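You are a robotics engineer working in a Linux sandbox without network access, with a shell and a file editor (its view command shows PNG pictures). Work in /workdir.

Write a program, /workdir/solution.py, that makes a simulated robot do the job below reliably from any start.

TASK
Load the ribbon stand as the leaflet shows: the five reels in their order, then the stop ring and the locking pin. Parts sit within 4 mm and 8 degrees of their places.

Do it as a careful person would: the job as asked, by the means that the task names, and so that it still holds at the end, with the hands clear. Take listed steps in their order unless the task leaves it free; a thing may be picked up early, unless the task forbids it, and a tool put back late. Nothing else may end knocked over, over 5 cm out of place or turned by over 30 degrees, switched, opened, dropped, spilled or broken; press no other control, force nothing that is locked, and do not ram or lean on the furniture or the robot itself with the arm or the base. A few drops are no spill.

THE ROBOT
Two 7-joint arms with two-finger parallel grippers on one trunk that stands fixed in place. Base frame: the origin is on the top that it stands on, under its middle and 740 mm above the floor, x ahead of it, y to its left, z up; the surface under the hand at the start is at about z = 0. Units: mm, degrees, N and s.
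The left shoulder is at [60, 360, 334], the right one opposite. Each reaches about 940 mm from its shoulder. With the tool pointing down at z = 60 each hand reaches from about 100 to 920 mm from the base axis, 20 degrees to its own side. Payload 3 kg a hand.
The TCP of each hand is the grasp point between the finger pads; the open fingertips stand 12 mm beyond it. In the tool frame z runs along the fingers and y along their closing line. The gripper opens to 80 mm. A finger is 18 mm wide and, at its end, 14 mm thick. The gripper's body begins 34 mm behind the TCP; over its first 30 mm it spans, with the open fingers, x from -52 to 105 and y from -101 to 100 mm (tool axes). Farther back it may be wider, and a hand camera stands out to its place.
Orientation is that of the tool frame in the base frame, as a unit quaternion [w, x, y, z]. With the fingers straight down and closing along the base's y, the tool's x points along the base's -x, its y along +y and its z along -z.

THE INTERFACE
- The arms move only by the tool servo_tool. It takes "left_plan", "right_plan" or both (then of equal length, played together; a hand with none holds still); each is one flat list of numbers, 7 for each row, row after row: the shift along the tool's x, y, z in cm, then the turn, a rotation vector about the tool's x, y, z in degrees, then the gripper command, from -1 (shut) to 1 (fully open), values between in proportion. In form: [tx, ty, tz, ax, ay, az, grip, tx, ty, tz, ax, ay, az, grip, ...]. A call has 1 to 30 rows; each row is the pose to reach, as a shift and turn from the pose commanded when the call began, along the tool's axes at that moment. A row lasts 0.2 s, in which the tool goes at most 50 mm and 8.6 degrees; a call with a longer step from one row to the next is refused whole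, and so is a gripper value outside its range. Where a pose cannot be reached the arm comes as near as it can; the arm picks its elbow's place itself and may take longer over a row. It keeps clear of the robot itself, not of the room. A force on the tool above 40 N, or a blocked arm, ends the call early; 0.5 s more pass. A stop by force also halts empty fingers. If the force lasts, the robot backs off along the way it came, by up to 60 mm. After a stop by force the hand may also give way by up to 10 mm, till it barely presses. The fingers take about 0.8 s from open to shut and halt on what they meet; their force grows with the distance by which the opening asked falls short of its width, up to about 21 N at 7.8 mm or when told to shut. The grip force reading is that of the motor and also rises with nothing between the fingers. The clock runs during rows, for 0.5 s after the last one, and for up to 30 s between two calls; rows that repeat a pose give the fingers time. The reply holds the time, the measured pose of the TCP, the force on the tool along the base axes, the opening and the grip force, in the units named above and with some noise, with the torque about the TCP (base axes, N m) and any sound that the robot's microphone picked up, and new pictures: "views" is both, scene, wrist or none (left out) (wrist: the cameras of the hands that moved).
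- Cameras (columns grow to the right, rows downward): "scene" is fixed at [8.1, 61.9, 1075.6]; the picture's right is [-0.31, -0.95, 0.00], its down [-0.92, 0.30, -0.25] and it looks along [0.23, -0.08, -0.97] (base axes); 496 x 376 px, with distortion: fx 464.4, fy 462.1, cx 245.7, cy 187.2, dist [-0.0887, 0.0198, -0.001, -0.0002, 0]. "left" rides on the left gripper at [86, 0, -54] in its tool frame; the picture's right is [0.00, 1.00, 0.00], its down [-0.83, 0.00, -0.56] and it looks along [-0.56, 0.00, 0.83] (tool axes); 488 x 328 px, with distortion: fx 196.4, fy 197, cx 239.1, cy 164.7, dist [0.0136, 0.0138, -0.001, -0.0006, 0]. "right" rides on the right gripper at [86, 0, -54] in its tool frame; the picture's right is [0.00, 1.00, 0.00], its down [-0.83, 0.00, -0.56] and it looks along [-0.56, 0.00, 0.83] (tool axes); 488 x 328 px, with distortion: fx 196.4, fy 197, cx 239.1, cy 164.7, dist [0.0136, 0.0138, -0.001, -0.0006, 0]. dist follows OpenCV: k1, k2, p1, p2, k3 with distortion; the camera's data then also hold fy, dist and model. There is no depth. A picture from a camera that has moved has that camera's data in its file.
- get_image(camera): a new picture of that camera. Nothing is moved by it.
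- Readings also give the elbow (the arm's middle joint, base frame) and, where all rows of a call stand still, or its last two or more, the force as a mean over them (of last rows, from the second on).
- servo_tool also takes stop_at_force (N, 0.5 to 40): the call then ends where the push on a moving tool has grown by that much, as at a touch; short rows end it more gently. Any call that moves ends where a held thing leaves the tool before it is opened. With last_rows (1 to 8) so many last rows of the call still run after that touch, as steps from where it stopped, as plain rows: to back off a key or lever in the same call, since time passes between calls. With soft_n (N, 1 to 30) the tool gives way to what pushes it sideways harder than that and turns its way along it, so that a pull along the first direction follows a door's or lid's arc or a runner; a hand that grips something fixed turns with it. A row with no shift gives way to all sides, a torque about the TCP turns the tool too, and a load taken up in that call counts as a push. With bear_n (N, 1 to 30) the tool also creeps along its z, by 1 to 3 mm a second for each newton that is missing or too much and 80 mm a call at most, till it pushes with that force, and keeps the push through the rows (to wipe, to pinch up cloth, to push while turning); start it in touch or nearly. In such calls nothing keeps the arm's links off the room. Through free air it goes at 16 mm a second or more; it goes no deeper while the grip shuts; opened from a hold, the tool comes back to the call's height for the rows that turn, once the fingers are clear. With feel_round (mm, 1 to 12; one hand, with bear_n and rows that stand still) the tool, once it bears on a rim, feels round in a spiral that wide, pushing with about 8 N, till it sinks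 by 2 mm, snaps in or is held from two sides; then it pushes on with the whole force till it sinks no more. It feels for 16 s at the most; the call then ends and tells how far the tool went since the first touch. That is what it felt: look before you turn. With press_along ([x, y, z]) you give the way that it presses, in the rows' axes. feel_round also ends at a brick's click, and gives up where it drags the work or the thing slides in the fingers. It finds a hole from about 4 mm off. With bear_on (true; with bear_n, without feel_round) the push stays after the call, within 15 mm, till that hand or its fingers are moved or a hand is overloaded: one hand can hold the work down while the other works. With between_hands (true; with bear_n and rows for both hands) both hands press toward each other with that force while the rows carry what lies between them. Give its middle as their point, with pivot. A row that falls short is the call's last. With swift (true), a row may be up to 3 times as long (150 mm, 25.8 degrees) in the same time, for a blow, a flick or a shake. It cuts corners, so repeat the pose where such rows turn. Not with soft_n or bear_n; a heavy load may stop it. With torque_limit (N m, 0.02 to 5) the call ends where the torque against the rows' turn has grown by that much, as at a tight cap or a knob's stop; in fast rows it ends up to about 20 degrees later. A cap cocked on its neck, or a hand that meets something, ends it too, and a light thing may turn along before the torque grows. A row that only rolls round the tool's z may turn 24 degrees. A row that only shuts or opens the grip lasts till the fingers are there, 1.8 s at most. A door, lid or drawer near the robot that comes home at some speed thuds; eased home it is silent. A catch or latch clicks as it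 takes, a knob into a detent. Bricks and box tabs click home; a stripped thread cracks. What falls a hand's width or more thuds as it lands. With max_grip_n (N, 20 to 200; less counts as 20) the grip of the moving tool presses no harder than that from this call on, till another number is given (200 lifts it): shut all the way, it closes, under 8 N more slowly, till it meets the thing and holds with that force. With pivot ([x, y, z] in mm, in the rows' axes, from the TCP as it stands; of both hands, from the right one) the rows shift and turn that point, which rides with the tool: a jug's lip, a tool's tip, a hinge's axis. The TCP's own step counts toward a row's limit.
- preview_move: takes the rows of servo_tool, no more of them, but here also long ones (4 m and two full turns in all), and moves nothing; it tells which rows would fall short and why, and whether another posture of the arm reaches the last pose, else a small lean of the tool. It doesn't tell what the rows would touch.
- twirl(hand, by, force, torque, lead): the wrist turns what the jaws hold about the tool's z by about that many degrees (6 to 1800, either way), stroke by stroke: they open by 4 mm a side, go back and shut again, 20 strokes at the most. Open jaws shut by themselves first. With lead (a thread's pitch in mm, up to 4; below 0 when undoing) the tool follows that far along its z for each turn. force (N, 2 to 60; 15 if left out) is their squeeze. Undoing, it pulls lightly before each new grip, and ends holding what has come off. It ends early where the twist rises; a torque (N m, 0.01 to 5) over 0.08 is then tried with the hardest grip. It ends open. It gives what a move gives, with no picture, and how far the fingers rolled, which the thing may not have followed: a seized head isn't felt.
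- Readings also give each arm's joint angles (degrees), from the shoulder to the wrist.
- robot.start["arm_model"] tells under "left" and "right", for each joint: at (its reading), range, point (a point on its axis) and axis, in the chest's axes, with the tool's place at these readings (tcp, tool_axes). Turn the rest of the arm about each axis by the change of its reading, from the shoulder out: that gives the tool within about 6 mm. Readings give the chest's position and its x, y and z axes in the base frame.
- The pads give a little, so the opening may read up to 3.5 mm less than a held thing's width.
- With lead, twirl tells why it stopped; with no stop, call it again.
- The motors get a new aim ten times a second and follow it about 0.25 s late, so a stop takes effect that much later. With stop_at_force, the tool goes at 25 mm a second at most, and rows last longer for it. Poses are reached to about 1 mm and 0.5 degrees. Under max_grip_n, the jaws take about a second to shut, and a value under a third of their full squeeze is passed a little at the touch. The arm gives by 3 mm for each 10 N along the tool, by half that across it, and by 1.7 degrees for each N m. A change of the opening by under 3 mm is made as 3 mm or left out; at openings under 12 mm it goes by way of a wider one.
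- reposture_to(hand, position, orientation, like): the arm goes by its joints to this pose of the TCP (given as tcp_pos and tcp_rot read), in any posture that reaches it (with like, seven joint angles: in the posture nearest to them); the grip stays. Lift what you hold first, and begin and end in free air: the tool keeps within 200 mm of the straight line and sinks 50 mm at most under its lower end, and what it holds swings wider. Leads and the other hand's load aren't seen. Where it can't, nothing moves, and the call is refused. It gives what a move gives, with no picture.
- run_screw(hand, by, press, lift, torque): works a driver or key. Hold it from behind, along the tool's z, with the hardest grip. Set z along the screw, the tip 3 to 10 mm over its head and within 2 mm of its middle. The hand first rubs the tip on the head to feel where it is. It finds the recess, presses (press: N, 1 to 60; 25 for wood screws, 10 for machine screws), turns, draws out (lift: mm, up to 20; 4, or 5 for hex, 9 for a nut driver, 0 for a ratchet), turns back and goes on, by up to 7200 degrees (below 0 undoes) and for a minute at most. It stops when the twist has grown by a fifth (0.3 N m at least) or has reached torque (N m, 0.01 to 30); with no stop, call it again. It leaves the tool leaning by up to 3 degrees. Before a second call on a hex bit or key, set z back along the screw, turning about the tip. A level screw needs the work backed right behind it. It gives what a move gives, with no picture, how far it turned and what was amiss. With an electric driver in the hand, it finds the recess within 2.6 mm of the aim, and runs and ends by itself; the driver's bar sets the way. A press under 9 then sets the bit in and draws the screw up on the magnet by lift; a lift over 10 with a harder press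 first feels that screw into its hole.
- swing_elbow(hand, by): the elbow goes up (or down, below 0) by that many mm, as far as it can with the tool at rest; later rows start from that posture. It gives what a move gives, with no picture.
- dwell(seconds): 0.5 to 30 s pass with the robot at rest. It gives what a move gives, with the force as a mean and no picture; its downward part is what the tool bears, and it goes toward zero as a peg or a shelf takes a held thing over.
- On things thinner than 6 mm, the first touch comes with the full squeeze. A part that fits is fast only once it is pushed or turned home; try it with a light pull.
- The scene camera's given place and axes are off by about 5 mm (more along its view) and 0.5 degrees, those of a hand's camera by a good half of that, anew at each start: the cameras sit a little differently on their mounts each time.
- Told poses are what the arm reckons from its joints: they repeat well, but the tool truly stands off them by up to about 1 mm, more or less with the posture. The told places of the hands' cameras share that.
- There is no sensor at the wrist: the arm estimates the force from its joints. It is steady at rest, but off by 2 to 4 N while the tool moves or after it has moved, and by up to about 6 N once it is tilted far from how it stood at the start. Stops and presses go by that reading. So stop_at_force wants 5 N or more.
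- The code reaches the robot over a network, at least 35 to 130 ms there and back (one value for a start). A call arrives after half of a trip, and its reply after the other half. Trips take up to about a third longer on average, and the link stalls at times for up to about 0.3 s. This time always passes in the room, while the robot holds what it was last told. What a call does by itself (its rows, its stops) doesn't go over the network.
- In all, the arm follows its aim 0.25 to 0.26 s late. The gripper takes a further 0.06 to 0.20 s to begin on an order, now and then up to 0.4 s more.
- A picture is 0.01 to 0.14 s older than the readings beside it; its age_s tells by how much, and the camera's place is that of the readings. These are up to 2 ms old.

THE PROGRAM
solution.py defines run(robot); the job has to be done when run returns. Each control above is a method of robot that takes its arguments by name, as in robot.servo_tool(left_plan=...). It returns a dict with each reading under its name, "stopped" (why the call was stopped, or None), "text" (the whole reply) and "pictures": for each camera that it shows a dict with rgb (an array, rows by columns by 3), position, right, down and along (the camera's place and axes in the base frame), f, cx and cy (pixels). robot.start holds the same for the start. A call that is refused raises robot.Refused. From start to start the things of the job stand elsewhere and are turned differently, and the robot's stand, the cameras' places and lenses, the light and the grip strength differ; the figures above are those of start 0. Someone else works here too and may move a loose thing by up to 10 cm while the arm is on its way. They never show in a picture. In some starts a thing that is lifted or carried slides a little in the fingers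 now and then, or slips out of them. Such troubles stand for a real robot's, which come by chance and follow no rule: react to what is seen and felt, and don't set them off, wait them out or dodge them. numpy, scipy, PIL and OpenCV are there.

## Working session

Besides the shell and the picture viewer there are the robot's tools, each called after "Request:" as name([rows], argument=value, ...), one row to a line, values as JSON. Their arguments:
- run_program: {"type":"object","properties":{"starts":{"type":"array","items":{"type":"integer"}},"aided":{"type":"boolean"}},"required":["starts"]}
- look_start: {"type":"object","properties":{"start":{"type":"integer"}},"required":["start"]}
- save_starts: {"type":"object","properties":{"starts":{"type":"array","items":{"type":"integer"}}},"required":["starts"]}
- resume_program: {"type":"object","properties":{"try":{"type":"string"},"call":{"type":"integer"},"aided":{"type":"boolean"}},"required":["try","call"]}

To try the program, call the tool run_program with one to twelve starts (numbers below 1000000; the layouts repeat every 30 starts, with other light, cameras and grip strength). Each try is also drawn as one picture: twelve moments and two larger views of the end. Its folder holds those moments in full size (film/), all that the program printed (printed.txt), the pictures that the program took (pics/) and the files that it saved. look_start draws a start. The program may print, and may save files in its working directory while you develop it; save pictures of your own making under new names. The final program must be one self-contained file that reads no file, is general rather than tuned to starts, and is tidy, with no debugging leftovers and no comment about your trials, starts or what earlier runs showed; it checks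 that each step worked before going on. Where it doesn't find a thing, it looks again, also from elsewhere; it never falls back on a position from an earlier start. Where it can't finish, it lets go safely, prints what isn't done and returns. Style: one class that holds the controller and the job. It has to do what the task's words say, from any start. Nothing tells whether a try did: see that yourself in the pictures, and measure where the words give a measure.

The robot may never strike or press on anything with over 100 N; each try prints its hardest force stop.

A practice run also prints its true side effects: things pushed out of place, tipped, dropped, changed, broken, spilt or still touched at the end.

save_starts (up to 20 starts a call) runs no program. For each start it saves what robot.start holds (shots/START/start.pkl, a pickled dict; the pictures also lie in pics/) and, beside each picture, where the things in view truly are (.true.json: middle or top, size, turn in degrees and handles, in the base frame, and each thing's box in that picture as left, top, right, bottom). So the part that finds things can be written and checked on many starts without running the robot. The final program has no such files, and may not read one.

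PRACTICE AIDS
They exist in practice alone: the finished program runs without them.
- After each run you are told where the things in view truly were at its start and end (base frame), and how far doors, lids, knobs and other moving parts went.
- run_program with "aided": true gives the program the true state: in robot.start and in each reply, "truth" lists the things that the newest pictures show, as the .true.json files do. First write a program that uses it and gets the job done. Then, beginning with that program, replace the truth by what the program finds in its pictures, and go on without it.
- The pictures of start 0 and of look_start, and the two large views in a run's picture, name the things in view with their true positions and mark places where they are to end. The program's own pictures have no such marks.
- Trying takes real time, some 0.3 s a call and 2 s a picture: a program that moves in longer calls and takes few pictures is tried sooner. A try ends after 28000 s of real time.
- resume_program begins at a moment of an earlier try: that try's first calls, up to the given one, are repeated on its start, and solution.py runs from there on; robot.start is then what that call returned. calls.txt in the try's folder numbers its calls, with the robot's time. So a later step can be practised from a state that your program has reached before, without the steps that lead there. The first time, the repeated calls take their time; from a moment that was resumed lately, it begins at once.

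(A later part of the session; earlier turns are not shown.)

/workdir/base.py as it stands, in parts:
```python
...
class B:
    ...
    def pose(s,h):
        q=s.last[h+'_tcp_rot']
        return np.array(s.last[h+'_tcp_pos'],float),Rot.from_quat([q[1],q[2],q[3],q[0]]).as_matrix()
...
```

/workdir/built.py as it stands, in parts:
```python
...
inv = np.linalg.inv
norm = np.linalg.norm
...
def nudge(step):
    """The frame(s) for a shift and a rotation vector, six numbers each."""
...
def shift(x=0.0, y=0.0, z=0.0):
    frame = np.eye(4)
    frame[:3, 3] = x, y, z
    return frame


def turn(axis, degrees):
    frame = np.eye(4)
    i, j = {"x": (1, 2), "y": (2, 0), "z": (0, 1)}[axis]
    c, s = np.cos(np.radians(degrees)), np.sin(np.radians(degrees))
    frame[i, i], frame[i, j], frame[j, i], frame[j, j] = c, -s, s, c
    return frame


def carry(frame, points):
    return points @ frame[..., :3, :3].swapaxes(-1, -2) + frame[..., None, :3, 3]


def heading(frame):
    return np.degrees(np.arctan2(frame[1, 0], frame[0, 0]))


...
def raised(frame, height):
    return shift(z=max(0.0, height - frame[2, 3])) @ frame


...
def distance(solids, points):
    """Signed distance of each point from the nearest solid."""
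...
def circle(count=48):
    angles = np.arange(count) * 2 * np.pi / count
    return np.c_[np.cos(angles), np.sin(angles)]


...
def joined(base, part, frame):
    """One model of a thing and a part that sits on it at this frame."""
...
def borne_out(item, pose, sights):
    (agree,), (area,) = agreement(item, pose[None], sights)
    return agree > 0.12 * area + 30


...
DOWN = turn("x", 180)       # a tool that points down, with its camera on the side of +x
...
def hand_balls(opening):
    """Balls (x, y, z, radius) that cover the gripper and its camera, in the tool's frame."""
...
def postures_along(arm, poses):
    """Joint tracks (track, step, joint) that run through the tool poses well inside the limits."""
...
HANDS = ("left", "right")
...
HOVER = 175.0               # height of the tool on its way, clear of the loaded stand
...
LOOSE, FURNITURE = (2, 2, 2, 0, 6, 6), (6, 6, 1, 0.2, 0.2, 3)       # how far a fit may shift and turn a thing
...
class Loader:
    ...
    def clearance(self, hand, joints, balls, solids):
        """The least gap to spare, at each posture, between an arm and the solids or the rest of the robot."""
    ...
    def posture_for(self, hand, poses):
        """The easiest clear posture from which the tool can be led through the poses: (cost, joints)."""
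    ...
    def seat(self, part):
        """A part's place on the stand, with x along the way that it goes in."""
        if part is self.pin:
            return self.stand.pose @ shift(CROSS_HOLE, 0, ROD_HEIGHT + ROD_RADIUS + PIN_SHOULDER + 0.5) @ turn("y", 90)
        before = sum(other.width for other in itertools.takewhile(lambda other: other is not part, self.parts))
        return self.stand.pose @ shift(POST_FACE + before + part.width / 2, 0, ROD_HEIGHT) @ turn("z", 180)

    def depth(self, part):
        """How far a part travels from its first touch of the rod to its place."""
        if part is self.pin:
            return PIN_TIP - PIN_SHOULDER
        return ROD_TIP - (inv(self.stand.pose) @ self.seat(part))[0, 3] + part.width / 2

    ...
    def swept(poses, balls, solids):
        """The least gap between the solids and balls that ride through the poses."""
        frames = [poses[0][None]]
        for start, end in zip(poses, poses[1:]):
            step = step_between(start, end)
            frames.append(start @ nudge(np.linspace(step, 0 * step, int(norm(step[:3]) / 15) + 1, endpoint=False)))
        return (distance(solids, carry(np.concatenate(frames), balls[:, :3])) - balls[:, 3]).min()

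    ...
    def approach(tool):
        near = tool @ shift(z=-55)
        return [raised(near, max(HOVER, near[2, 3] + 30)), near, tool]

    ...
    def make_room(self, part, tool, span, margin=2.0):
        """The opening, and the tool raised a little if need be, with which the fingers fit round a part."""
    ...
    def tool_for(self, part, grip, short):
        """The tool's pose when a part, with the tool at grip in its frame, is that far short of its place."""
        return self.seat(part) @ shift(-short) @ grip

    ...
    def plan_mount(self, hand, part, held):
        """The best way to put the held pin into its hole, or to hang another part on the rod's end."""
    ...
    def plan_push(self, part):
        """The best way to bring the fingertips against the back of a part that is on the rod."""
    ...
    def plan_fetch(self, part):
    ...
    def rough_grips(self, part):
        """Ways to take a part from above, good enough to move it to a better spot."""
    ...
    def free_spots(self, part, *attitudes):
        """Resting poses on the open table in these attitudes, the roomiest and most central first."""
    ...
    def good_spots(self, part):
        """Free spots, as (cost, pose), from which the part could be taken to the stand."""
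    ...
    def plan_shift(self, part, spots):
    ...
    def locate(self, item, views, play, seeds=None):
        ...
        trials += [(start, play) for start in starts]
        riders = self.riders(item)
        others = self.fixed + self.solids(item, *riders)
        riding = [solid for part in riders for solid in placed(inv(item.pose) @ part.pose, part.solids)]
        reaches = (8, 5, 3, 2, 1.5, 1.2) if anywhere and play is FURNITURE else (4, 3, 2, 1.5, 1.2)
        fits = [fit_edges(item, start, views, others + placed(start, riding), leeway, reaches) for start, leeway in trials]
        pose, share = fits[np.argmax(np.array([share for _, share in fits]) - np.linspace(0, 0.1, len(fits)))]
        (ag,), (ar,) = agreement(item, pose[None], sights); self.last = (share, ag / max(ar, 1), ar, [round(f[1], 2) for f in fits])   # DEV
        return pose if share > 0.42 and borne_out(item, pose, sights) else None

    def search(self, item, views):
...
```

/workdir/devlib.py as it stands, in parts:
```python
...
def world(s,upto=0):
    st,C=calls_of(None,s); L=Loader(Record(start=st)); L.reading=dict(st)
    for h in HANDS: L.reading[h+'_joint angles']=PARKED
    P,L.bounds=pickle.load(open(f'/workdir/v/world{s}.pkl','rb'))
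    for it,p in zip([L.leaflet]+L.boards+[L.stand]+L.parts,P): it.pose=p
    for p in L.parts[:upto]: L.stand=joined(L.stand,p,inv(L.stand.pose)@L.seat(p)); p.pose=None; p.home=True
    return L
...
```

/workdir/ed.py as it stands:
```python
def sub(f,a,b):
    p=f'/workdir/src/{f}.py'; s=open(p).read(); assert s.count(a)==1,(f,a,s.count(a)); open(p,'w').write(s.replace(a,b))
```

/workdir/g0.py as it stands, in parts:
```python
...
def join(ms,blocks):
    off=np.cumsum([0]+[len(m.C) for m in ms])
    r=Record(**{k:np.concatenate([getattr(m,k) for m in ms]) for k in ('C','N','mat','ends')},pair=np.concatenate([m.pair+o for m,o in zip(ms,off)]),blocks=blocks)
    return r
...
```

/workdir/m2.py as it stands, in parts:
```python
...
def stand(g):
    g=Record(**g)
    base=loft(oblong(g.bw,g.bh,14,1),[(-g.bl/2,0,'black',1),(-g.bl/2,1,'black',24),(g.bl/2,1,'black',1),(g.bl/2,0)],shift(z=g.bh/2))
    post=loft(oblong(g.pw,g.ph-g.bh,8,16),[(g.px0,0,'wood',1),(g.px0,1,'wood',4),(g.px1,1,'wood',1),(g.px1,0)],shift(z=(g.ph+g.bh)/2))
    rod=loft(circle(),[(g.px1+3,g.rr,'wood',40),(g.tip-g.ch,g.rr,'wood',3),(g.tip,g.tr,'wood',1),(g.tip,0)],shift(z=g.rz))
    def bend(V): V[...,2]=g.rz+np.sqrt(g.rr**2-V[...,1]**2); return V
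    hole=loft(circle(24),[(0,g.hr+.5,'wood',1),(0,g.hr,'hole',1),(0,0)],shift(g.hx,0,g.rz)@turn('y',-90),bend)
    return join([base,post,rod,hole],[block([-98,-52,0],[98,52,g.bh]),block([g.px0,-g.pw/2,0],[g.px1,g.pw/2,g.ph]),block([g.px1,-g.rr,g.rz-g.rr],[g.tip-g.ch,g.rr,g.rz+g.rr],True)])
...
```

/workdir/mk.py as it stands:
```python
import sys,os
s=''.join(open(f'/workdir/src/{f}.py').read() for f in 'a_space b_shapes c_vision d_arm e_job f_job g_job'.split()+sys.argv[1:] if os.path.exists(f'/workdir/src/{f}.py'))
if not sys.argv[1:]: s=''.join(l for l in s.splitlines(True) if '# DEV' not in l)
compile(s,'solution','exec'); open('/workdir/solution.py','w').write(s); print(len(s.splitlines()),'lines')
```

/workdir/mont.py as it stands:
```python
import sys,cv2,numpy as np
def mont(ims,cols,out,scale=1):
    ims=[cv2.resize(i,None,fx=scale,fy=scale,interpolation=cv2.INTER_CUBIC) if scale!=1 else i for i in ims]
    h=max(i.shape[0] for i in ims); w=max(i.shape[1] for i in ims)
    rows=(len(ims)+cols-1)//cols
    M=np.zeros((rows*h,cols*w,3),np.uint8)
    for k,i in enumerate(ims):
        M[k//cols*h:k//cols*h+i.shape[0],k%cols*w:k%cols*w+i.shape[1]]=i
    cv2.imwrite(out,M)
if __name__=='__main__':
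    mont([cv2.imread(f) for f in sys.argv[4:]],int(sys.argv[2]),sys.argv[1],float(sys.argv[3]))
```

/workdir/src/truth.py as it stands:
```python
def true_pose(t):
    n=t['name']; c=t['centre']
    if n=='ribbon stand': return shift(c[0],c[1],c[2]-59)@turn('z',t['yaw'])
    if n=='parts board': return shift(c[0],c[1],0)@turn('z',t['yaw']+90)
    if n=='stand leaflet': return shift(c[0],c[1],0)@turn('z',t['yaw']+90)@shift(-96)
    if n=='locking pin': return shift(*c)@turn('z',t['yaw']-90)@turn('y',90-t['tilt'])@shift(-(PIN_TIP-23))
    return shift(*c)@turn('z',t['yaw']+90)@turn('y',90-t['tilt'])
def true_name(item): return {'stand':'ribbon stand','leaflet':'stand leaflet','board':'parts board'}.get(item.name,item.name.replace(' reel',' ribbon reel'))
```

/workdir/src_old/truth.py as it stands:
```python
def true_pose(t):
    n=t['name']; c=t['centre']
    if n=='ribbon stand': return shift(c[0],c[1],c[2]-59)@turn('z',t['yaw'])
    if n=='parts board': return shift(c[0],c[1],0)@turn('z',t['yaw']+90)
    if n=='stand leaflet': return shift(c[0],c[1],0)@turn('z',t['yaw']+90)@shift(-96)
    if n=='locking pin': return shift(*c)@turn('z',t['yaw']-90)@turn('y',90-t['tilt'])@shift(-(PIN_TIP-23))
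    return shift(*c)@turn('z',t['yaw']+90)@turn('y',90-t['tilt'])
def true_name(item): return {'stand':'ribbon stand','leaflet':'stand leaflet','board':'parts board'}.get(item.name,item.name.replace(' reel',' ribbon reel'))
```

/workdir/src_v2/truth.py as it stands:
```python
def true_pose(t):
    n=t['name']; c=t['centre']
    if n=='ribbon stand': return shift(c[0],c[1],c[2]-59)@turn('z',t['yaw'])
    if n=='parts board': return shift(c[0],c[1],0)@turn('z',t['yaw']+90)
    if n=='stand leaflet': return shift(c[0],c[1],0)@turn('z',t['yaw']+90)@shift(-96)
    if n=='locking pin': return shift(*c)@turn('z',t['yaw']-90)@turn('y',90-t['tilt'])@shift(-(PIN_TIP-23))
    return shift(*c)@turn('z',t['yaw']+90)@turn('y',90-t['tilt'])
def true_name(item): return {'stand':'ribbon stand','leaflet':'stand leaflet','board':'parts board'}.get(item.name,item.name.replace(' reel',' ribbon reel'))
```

View /workdir/runs/016_start1/film.png

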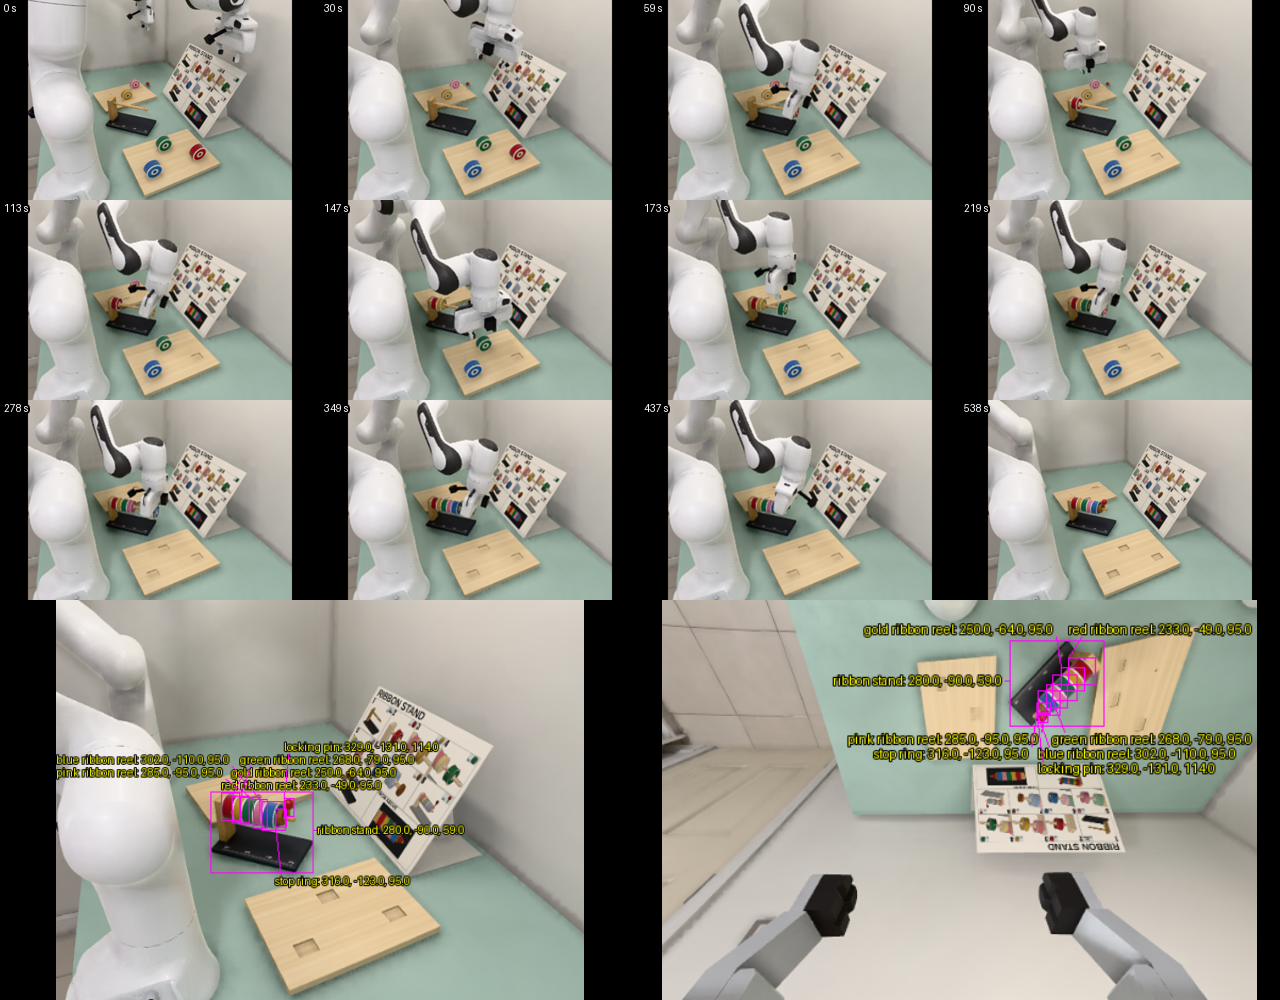

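```bash
cd /workdir && export OMP_NUM_THREADS=1 OPENBLAS_NUM_THREADS=1 && python3 - <<'E'
from ed import sub
sub('e_job','''        yaws = np.arange(0, 360, 90 if lying and part is not self.pin else 22.5)
        grips = []
        for yaw, pitch, aside in itertools.product(yaws, (0, 20, -20), (0, 4, -4)):''','''        yaws = np.arange(0, 360, 90 if lying and part is not self.pin else 10)
        grips = []
        for yaw, pitch, aside in itertools.product(yaws, (0, 20, -20, 35, -35), (0, 3, -3, 6, -6)):''')
sub('e_job','''        ground = np.array([(x, y, 8.0) for x in range(150, 560, 20) for y in range(-440, 441, 20)])
        room = distance(self.room(part)[1:], ground)
        worth = np.minimum(room, part.radius + 50) - norm(ground[:, :2] - [350, 0], axis=1) / 12
''','''        ground = np.array([(x, y, 8.0) for x in range(200, 600, 20) for y in range(-600, 601, 20)])
        room, headroom = (distance(self.room(part)[1:], ground + [0, 0, rise]) for rise in (0, 140))
        worth = np.minimum(room, 80) + np.minimum(headroom, 170) / 2 - norm(ground[:, :2] - [400, 0], axis=1) / 10
''')
sub('e_job','''        for cost, spot in spots:
            tool = spot @ inv(held)
''','''        for (cost, spot), roll in itertools.product(spots, (0, 30, -30)):
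            tool = spot @ turn("x", roll) @ inv(held)
''')
E
cat > feas.py <<'E'
from devlib import *
np.set_printoptions(suppress=True,linewidth=190,precision=1)
starts=eval(sys.argv[1]); moved=len(sys.argv)>2; rng=np.random.default_rng(int(sys.argv[2]) if moved else 0)
for s in starts:
    L=world(s)
    if moved:
        for k in range(500):
            Q=L.stand.pose@nudge(np.r_[rng.uniform(60,100)*circle()[rng.integers(48)],0,0,0,rng.uniform(-15,15)])
            if distance(L.room(L.stand)[1:],carry(Q,L.stand.centres)).min()>5: L.stand.pose=Q; break
    t=time.process_time(); out='%d %s yaw %.0f:'%(s,L.stand.pose[:2,3],heading(L.stand.pose))
    for p in L.parts:
        plan=L.plan_fetch(p); out+=' %s%.1f'%(plan.hand[0] if plan.cost<np.inf else '',plan.cost)
        if plan.cost>10:
            spots=[x for x in L.good_spots(p) if x[0]<plan.cost-3]; d=L.plan_shift(p,spots) if spots else None
            out+='(detour %s -> %s)'%(d and '%.1f'%d.cost+(' %s %s o%.0f'%(d.hand,np.array(d.grip.key),d.opening) if d.cost<np.inf else ''),spots and '%.1f %s n%d'%(spots[0][0],spots[0][1][:2,3],len(spots)))
        elif p is L.pin: out+=str(plan.grip.key)
        if plan.cost<np.inf: L.hand=plan.hand
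        p.pose=L.seat(p)@shift(-(L.depth(p)-p.width-8)*(p is not L.pin)); p.on_rod=True; q=L.plan_push(p); out+='/%.1f'%q.cost
        L.stand=joined(L.stand,p,inv(L.stand.pose)@L.seat(p)); p.pose=None; p.on_rod=False
    print(out,'t%.0f'%(time.process_time()-t),flush=True)
E
(python3 feas.py "(33,37,38,44)" > v/f1.txt 2>&1 &) ; python3 feas.py "(46,48,51,54,40)" > v/f2.txt 2>&1; sleep 20; cat v/f1.txt v/f2.txt
```

```text
33 [ 323.3 -116.6] yaw -155: l7.0/0.9 l1.8/0.9 l0.6/0.9 l1.6/0.9 inf(detour 9.9 right [270  35] o42 -> 0.6 [500. 280.] n8)/0.9 l4.0/0.9 inf(detour 5.2 right [270   0] o62 -> 10.3 [320. 320.] n8)/0.3 t72
37 [ 366.3 -136.7] yaw -98: l5.5/0.3 l1.0/0.3 l0.5/0.3 l1.4/0.3 r16.4(detour 9.0 right [90 35] o42 -> 0.5 [500. 300.] n8)/0.6 l2.8/0.3 inf(detour 6.1 right [280   0] o60 -> 7.5 [500. 300.] n8)/0.3 t44
38 [ 301.4 -108.1] yaw 158: l3.0/0.7 l2.0/0.7 l0.6/0.6 l1.9/0.6 l2.0/0.6 r3.1/0.9 inf(detour inf -> 7.4 [420.   0.] n8)/0.5 t18
44 [368.5 -44.8] yaw -175: l3.4/0.6 l1.6/0.6 l0.6/0.6 l1.0/0.6 l1.9/0.6 r2.4/0.9 inf(detour 6.8 left [ 90 -35] o62 -> 9.1 [560. 340.] n8)/0.5 t54
46 [279.6 -79.7] yaw -145: r7.1/1.2 l3.2/0.9 l1.1/0.9 l1.7/0.9 l2.9/0.9 l4.7/0.9 inf(detour None -> [])/0.2 t86
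48 [ 363.7 -120.4] yaw -97: l3.7/0.3 l0.5/0.3 l0.6/0.3 l0.5/0.3 l3.2/0.3 l1.5/0.3 inf(detour inf -> 6.1 [380. 320.] n8)/0.3 t36
51 [342.2 -34.1] yaw 42: l1.1/0.5 r1.1/0.2 l1.0/0.5 r1.1/0.2 l2.8/0.5 r1.2/0.2 inf(detour 6.9 left [110   0] o48 -> 6.4 [320. 420.] n8)/0.5 t20
54 [292.1 -87.4] yaw -165: l5.4/0.9 l1.8/0.9 l0.6/0.9 l1.8/0.9 l1.9/0.9 l3.0/0.9 r12.6(detour None -> [])/0.5 t41
40 [230.7 -93.4] yaw 146: r4.2/1.2 r2.6/1.2 l1.6/1.0 l2.2/1.0 l2.3/1.0 r3.2/1.2 r11.2(detour None -> [])/0.5 t32
```

```bash
cd /workdir && export OMP_NUM_THREADS=1 OPENBLAS_NUM_THREADS=1 && cat > q2.py <<'E'
from devlib import *
np.set_printoptions(suppress=True,linewidth=190,precision=1)
for s in map(int,sys.argv[1:]):
    L=world(s,6); p=L.pin
    print(s,L.seat(p)[:3,3])
    for pitch in (40,45,50):
      held=inv(shift(z=7.5)@turn('y',-pitch)@DOWN)
      print(pitch,[round(float(L.plan_mount(h,p,held).cost),1) for h in HANDS])
      for roll in range(0,360,30):
        grip=turn('x',roll)@inv(held); first,last=L.tool_for(p,grip,L.depth(p)+15),L.tool_for(p,grip,0); out=last@shift(z=-25)
        poses=[raised(first,max(HOVER,first[2,3]+40)),first,last,out,raised(out,HOVER)]
        o='   %3d z%s swept %.1f'%(roll,last[:3,2]*10,L.swept(poses,hand_balls(30),L.room(p)))
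        for h in HANDS:
            tr=postures_along(L.arms[h],poses)
            if not len(tr): o+='   noik'; continue
            g=L.clearance(h,tr,hand_balls(0)[-9:]*[1,1,1,.5],L.room()).min(1).max(); o+=' %6.0f (%.1f)'%(g,L.posture_for(h,poses)[0])
        if pitch==45: print(o)
    sp=L.free_spots(p,np.eye(4)); print([tuple(x[:2,3].round().astype(int).tolist()) for x in sp[::8]])
E
python3 q2.py 46 40
```

```text
46 [ 226.9 -116.5  126.9]
40 [inf, inf]
45 [inf, inf]
     0 z[ 5.8  4.  -7.1] swept 12.7   -125 (inf)   noik
    30 z[ 7.   0.6 -7.1] swept 6.6    -36 (inf)   noik
    60 z[ 6.4 -3.  -7.1] swept -0.9    -25 (inf)    -21 (inf)
    90 z[ 4.  -5.8 -7.1] swept -7.9   noik     35 (3.8)
   120 z[ 0.6 -7.  -7.1] swept -6.7     37 (2.6)     37 (2.2)
   150 z[-3.  -6.4 -7.1] swept -0.7     15 (1.8)     15 (0.9)
   180 z[-5.8 -4.  -7.1] swept -29.4    -17 (inf)    -17 (inf)
   210 z[-7.  -0.6 -7.1] swept -0.7     15 (1.1)     15 (1.0)
   240 z[-6.4  3.  -7.1] swept -6.7     37 (1.0)     37 (2.2)
   270 z[-4.   5.8 -7.1] swept -7.9     38 (0.8)   noik
   300 z[-0.6  7.  -7.1] swept -0.9    -14 (inf)     58 (5.7)
   330 z[ 3.   6.4 -7.1] swept 6.6   -111 (inf)   noik
50 [inf, inf]
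[(440, -160), (560, 280), (520, 360), (400, 380), (320, 380), (460, 420), (560, 420), (260, 420)]
40 [177.3 -57.7 126.9]
40 [inf, inf]
45 [inf, inf]
     0 z[ 5.9 -3.9 -7.1] swept -19.5    -21 (inf)    -60 (inf)
    30 z[ 3.1 -6.3 -7.1] swept 6.6   noik    -12 (inf)
    60 z[-0.5 -7.1 -7.1] swept -0.9     41 (2.8)     12 (1.2)
    90 z[-3.9 -5.9 -7.1] swept -7.9     54 (2.2)     54 (0.8)
   120 z[-6.3 -3.1 -7.1] swept -6.7     37 (1.4)     37 (1.0)
   150 z[-7.1  0.5 -7.1] swept -0.7     15 (1.1)     15 (1.1)
   180 z[-5.9  3.9 -7.1] swept -29.4    -17 (inf)    -17 (inf)
   210 z[-3.1  6.3 -7.1] swept -0.7     15 (0.8)   noik
   240 z[ 0.5  7.1 -7.1] swept -6.7    -82 (inf)   noik
   270 z[ 3.9  5.9 -7.1] swept -7.9   -117 (inf)   noik
   300 z[ 6.3  3.1 -7.1] swept -0.9    -41 (inf)   noik
   330 z[ 7.1 -0.5 -7.1] swept -3.5    -42 (inf)    -42 (inf)
50 [5.3, 3.8]
[(440, -40), (540, 320), (440, -120), (400, 380), (480, 380), (320, 380), (360, -20), (560, 400)]
```

```bash
cd /workdir && export OMP_NUM_THREADS=1 OPENBLAS_NUM_THREADS=1 && python3 - <<'E'
from ed import sub
sub('e_job','''grip = turn("y", -pitch) @ DOWN @ turn("z", side)
            lean''','''grip = shift(-3 * pin) @ turn("y", -pitch) @ DOWN @ turn("z", side)
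            lean''')
sub('e_job','2 * part.radius + 10, self.depth','2 * part.radius + 7, self.depth')
sub('g_job','min(80.0, width + 10)','min(80.0, width + 8)')
sub('e_job','''(4 * abs(np.sin(np.radians(2 * yaw))) + abs(np.sin(np.radians(yaw))))''','''(4 * abs(np.sin(np.radians(2 * yaw))) + 3 * abs(np.sin(np.radians(yaw))))''')
E
sed -i 's/inv(shift(z=7.5)/inv(shift(-3,0,7.5)/; s/hand_balls(30)/hand_balls(27)/' q2.py; python3 q2.py 46 40
cat > q4.py <<'E'
from devlib import *
np.set_printoptions(suppress=True,linewidth=190,precision=1)
for s in map(int,sys.argv[1:]):
    L=world(s,6); p=L.pin; print(s,p.pose[:3,3],heading(p.pose))
    for g in L.rough_grips(p):
        if g.key[0]%30 or abs((inv(g.frame)@g.tool)[:2,3]@ (inv(g.frame)@g.tool)[:2,0])>1: continue
        o,t=L.make_room(p,g.tool,g.span); out='  %s span %.0f'%(np.array(g.key),g.span)
        if o is None: continue
        for h in HANDS:
            poses=L.approach(t)+[raised(t,HOVER)]; tr=postures_along(L.arms[h],poses)
            if not len(tr): out+='   noik'; continue
            out+=' %6.0f'%L.clearance(h,tr,hand_balls(0)[-9:]*[1,1,1,.5],L.room()).min(1).max()
        print(out)
E
python3 q4.py 38 48
```

```text
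46 [ 226.9 -116.5  126.9]
40 [1.9, 1.5]
45 [1.6, 1.4]
     0 z[ 5.8  4.  -7.1] swept 14.2   -125 (inf)   noik
    30 z[ 7.   0.6 -7.1] swept 8.8    -34 (inf)   noik
    60 z[ 6.4 -3.  -7.1] swept -0.0    -23 (inf)    -20 (inf)
    90 z[ 4.  -5.8 -7.1] swept -5.8   noik     36 (3.8)
   120 z[ 0.6 -7.  -7.1] swept -4.5     40 (2.6)     40 (2.2)
   150 z[-3.  -6.4 -7.1] swept 1.3     16 (1.7)     16 (0.9)
   180 z[-5.8 -4.  -7.1] swept -29.4    -17 (inf)    -17 (inf)
   210 z[-7.  -0.6 -7.1] swept 1.3     16 (1.1)     16 (1.0)
   240 z[-6.4  3.  -7.1] swept -4.5     40 (1.0)     40 (2.2)
   270 z[-4.   5.8 -7.1] swept -5.8     37 (0.8)   noik
   300 z[-0.6  7.  -7.1] swept -0.0    -14 (inf)     65 (5.6)
   330 z[ 3.   6.4 -7.1] swept 8.8   -111 (inf)   noik
50 [1.6, 1.4]
[(440, -160), (560, 280), (520, 360), (400, 380), (320, 380), (460, 420), (560, 420), (260, 420)]
40 [177.3 -57.7 126.9]
40 [1.5, 1.8]
45 [1.3, 1.6]
     0 z[ 5.9 -3.9 -7.1] swept -18.3    -21 (inf)    -60 (inf)
    30 z[ 3.1 -6.3 -7.1] swept 8.8   noik    -12 (inf)
    60 z[-0.5 -7.1 -7.1] swept -0.0     43 (2.8)     12 (1.2)
    90 z[-3.9 -5.9 -7.1] swept -5.8     57 (2.2)     57 (0.8)
   120 z[-6.3 -3.1 -7.1] swept -4.5     40 (1.4)     40 (1.0)
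   150 z[-7.1  0.5 -7.1] swept 1.3     16 (1.1)     16 (1.1)
   180 z[-5.9  3.9 -7.1] swept -29.4    -17 (inf)    -17 (inf)
   210 z[-3.1  6.3 -7.1] swept 1.3     16 (0.8)   noik
   240 z[ 0.5  7.1 -7.1] swept -4.5    -82 (inf)   noik
   270 z[ 3.9  5.9 -7.1] swept -5.8   -117 (inf)   noik
   300 z[ 6.3  3.1 -7.1] swept -0.0    -40 (inf)   noik
   330 z[ 7.1 -0.5 -7.1] swept -3.5    -42 (inf)    -42 (inf)
50 [1.3, 1.7]
[(440, -40), (540, 320), (440, -120), (400, 380), (480, 380), (320, 380), (360, -20), (560, 400)]
38 [304.4 -28.8   7. ] -0.6564852519716067
48 [270.3 316.1   8.3] 94.0575897642274
  [0 0] span 19   noik    -28
  [180   0] span 19   noik    -36
  [90  0] span 46   noik    -47
  [270   0] span 46   noik    -50
  [30  0] span 21   noik   -108
  [150   0] span 21   noik    -41
  [210   0] span 21   noik    -32
  [330   0] span 21   noik    -31
  [120   0] span 34   noik    -39
  [60  0] span 34   noik    -66
  [240   0] span 34   noik    -30
  [300   0] span 34   noik    -32
```

```bash
cd /workdir && export OMP_NUM_THREADS=1 OPENBLAS_NUM_THREADS=1 && python3 - <<'E'
from ed import sub
sub('f_job','''        return pose if share > 0.42 and borne_out(item, pose, sights) else None
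''','''        if share < 0.42 or not borne_out(item, pose, sights):
            return None
        return shift(z=max(0, -carry(pose, item.centres)[:, 2].min())) @ pose if play is LOOSE else pose
''')
import re
s=open('devlib.py').read()
s=s.replace("    for p in L.parts[:upto]:","    for p in L.parts: p.pose=shift(z=max(0,-carry(p.pose,p.centres)[:,2].min()))@p.pose\n    for p in L.parts[:upto]:")
open('devlib.py','w').write(s)
E
(python3 feas.py "range(30,45)" > v/f1.txt 2>&1 &) ; python3 feas.py "range(45,60)" > v/f2.txt 2>&1; sleep 30; cat v/f1.txt v/f2.txt
```

```text
30 [372.9 -68.6] yaw 35: r2.0/0.2 r0.5/0.2 l1.1/0.5 l0.9/0.5 l2.0/0.5 r1.1/0.2 inf(detour 8.0 left [110   0] o51 -> 5.8 [520. 360.] n8)/0.4 t19
31 [278.4 -91.1] yaw -42: l3.1/0.3 l1.5/0.3 l0.5/0.3 l1.9/0.3 l1.8/0.3 r2.4/0.6 l7.6(45, 0)/0.4 t5
32 [332.3 -67. ] yaw 28: l1.2/0.5 r1.2/0.3 l1.1/0.5 r1.2/0.3 l2.5/0.5 r1.2/0.3 r1.4(90, 0)/0.4 t4
33 [ 323.3 -116.6] yaw -155: l7.0/0.9 l1.8/0.9 l0.6/0.9 l1.6/0.9 inf(detour 11.9 right [270  35] o42 -> 0.6 [500. 280.] n8)/0.9 l4.0/0.9 inf(detour 5.7 right [ 0 20] o35 -> 6.2 [400. 320.] n8)/0.3 t77
34 [279.4 -94.5] yaw 156: l2.5/0.7 l1.8/0.7 l0.6/0.7 l1.6/0.7 l2.8/0.7 r2.9/1.0 inf(detour 7.3 left [120   0] o50 -> 6.5 [560. 300.] n8)/0.5 t35
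35 [323.8 -87.1] yaw 159: l2.9/0.7 l1.8/0.7 l0.7/0.6 r2.2/0.9 l3.0/0.6 r2.3/0.9 r6.3(45, 0)/0.5 t6
36 [311.8 -93.6] yaw 167: l3.4/0.6 l2.6/0.6 l0.7/0.6 l2.3/0.6 l2.0/0.6 r3.2/0.9 inf(detour 4.1 left [90  0] o62 -> 6.5 [540. 280.] n8)/0.5 t25
37 [ 366.3 -136.7] yaw -98: l5.5/0.3 l1.0/0.3 l0.5/0.3 l1.4/0.3 r16.4(detour 11.0 right [90 35] o42 -> 0.5 [500. 300.] n8)/0.6 l2.8/0.3 inf(detour 8.2 right [100   0] o60 -> 6.5 [400. 320.] n8)/0.3 t60
45 [275.7 -44.7] yaw 144: l2.7/1.7 r1.9/1.3 l2.7/1.5 r1.9/1.1 l4.4/1.2 r2.0/0.7 r2.5(75, 0)/0.8 t9
46 [279.6 -79.7] yaw -145: r7.1/1.2 l3.2/0.9 l1.1/0.9 l1.7/0.9 l2.9/0.9 l4.7/0.9 r7.4(40, 0)/0.5 t18
47 [349.4   6.2] yaw 25: l1.1/0.5 r1.3/0.3 l1.1/0.5 r1.1/0.3 l1.6/0.5 r2.4/0.2 inf(detour 5.8 right [160   0] o37 -> 5.3 [ 400. -440.] n8)/0.4 t17
48 [ 363.7 -120.4] yaw -97: l3.7/0.3 l0.5/0.3 l0.6/0.3 l0.5/0.3 l3.2/0.3 l1.5/0.3 r8.3(35, 0)/0.5 t7
49 [ 255.6 -137.4] yaw 152: r4.5/1.0 l1.3/0.7 l0.6/0.7 l1.0/0.7 l3.5/0.7 l1.3/0.7 inf(detour 6.7 left [120   0] o50 -> 6.9 [540. 280.] n8)/0.2 t20
50 [262.3 -89.9] yaw 22: l1.2/0.5 r1.5/0.8 l1.1/0.5 l0.7/0.5 l2.7/0.5 r1.8/0.4 inf(detour 3.0 right [10  0] o36 -> 5.9 [440. -40.] n8)/0.5 t18
51 [342.2 -34.1] yaw 42: l1.1/0.5 r1.1/0.2 l1.0/0.5 r1.1/0.2 l2.8/0.5 r1.2/0.2 inf(detour 8.8 left [110   0] o48 -> 6.4 [320. 420.] n8)/0.5 t31
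52 [247.7 -22.6] yaw -10: l1.2/0.5 r1.2/0.8 l1.1/0.5 r1.5/0.5 inf(detour 6.1 left [270  20] o42 -> 1.1 [500. 340.] n8)/0.5 r2.2/0.5 inf(detour 7.9 right [160  20] o37 -> 6.0 [500. 340.] n8)/0.3 t29
53 [320.  -82.1] yaw 17: r2.3/0.8 r0.6/0.6 l1.1/0.4 r1.1/0.4 l3.3/0.4 r1.1/0.3 r1.4(90, 0)/0.4 t4
54 [292.1 -87.4] yaw -165: l5.4/0.9 l1.8/0.9 l0.6/0.9 l1.8/0.9 l1.9/0.9 l3.0/0.9 r8.0(50, 0)/0.5 t10
55 [297.9 -79.7] yaw -110: l2.4/0.7 l2.1/0.7 l0.5/0.6 l0.8/0.6 l1.8/0.6 l4.6/0.6 l7.2(35, 0)/0.3 t5
56 [285.2 -71.2] yaw 6: r2.3/0.7 r0.6/0.7 l1.1/0.4 r1.2/0.4 l2.4/0.4 r1.2/0.4 r6.7(40, 0)/0.4 t3
57 [ 197.  -127.4] yaw 139: l5.6/0.9 l2.4/0.9 l0.7/0.9 l2.2/0.9 inf(detour 6.6 left [90 20] o42 -> 0.6 [380. -80.] n8)/0.9 r3.8/1.2 r6.9(35, 0)/0.5 t20
58 [ 327.9 -154.9] yaw -178: l5.4/1.0 l1.9/1.0 l0.6/1.0 l1.5/1.0 inf(detour 7.8 left [90 20] o42 -> 0.6 [500. 240.] n8)/0.9 l4.8/0.9 r4.4(75, 0)/0.5 t24
59 [241.5 -60.3] yaw 160: l3.1/1.2 l2.5/1.2 l1.2/1.2 l2.0/1.2 l3.2/1.1 r2.5/1.4 r2.9(75, 0)/0.5 t9
```

```bash
cd /workdir && sleep 100; tail -n 7 v/f1.txt
```

```text
38 [ 301.4 -108.1] yaw 158: l3.0/0.7 l2.0/0.7 l0.6/0.6 l1.9/0.6 l2.0/0.6 r3.1/0.9 inf(detour 8.6 right [70 20] o60 -> 6.0 [420.   0.] n8)/0.5 t29
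39 [274.1 -95.4] yaw -3: r2.9/0.7 l1.3/0.4 l0.5/0.4 l0.7/0.4 l3.8/0.4 l1.2/0.3 r8.5(30, 0)/0.5 t7
40 [230.7 -93.4] yaw 146: r4.2/1.2 r2.6/1.2 l1.6/1.0 l2.2/1.0 l2.3/1.0 r3.2/1.2 r7.4(40, 0)/0.5 t9
41 [284.4 -75.2] yaw 15: r2.4/0.8 r0.6/0.8 l1.1/0.5 r1.1/0.4 l3.0/0.4 r1.1/0.4 r1.4(90, 0)/0.4 t5
42 [357.7 -45.2] yaw 156: l1.3/1.0 r1.3/0.7 l1.3/1.0 r1.3/0.7 l3.1/0.9 r1.3/0.6 r2.1(75, 0)/0.2 t5
43 [313.9 -68.3] yaw -18: l2.4/0.3 r1.1/0.6 l1.1/0.3 r5.0/0.5 inf(detour 6.7 left [90 20] o43 -> 0.6 [500. 300.] n8)/0.5 r0.7/0.5 l6.9(30, 0)/0.4 t12
44 [368.5 -44.8] yaw -175: l3.4/0.6 l1.6/0.6 l0.6/0.6 l1.0/0.6 l1.9/0.6 r2.4/0.9 inf(detour 8.8 left [ 90 -35] o62 -> 6.4 [560. 340.] n8)/0.5 t61
```

```bash
cd /workdir && cat >> src/log.py <<'E'
import builtins
_log=open('log.txt','w')
def print(*a):
    s=' '.join(map(str,a)); _log.write(s+'\n'); _log.flush()
    if s.startswith(('Setback','Stopped','Not in','The stand is','Traceback','real')): builtins.print(s)
E
sed -i "s/^_log=open('log.txt','w')/_log=[]/; s/_log.write(s+'\\\\n'); _log.flush()/_log.append(s); open('log.txt','a').write(s+'\\\\n')/" src/log.py; tail -5 src/log.py; python3 mk.py truth spy log
```

```text
import builtins
_log=[]
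def print(*a):
    s=' '.join(map(str,a)); _log.append(s); open('log.txt','a').write(s+'\n')
    if s.startswith(('Setback','Stopped','Not in','The stand is','Traceback','real')): builtins.print(s)
1452 lines
```

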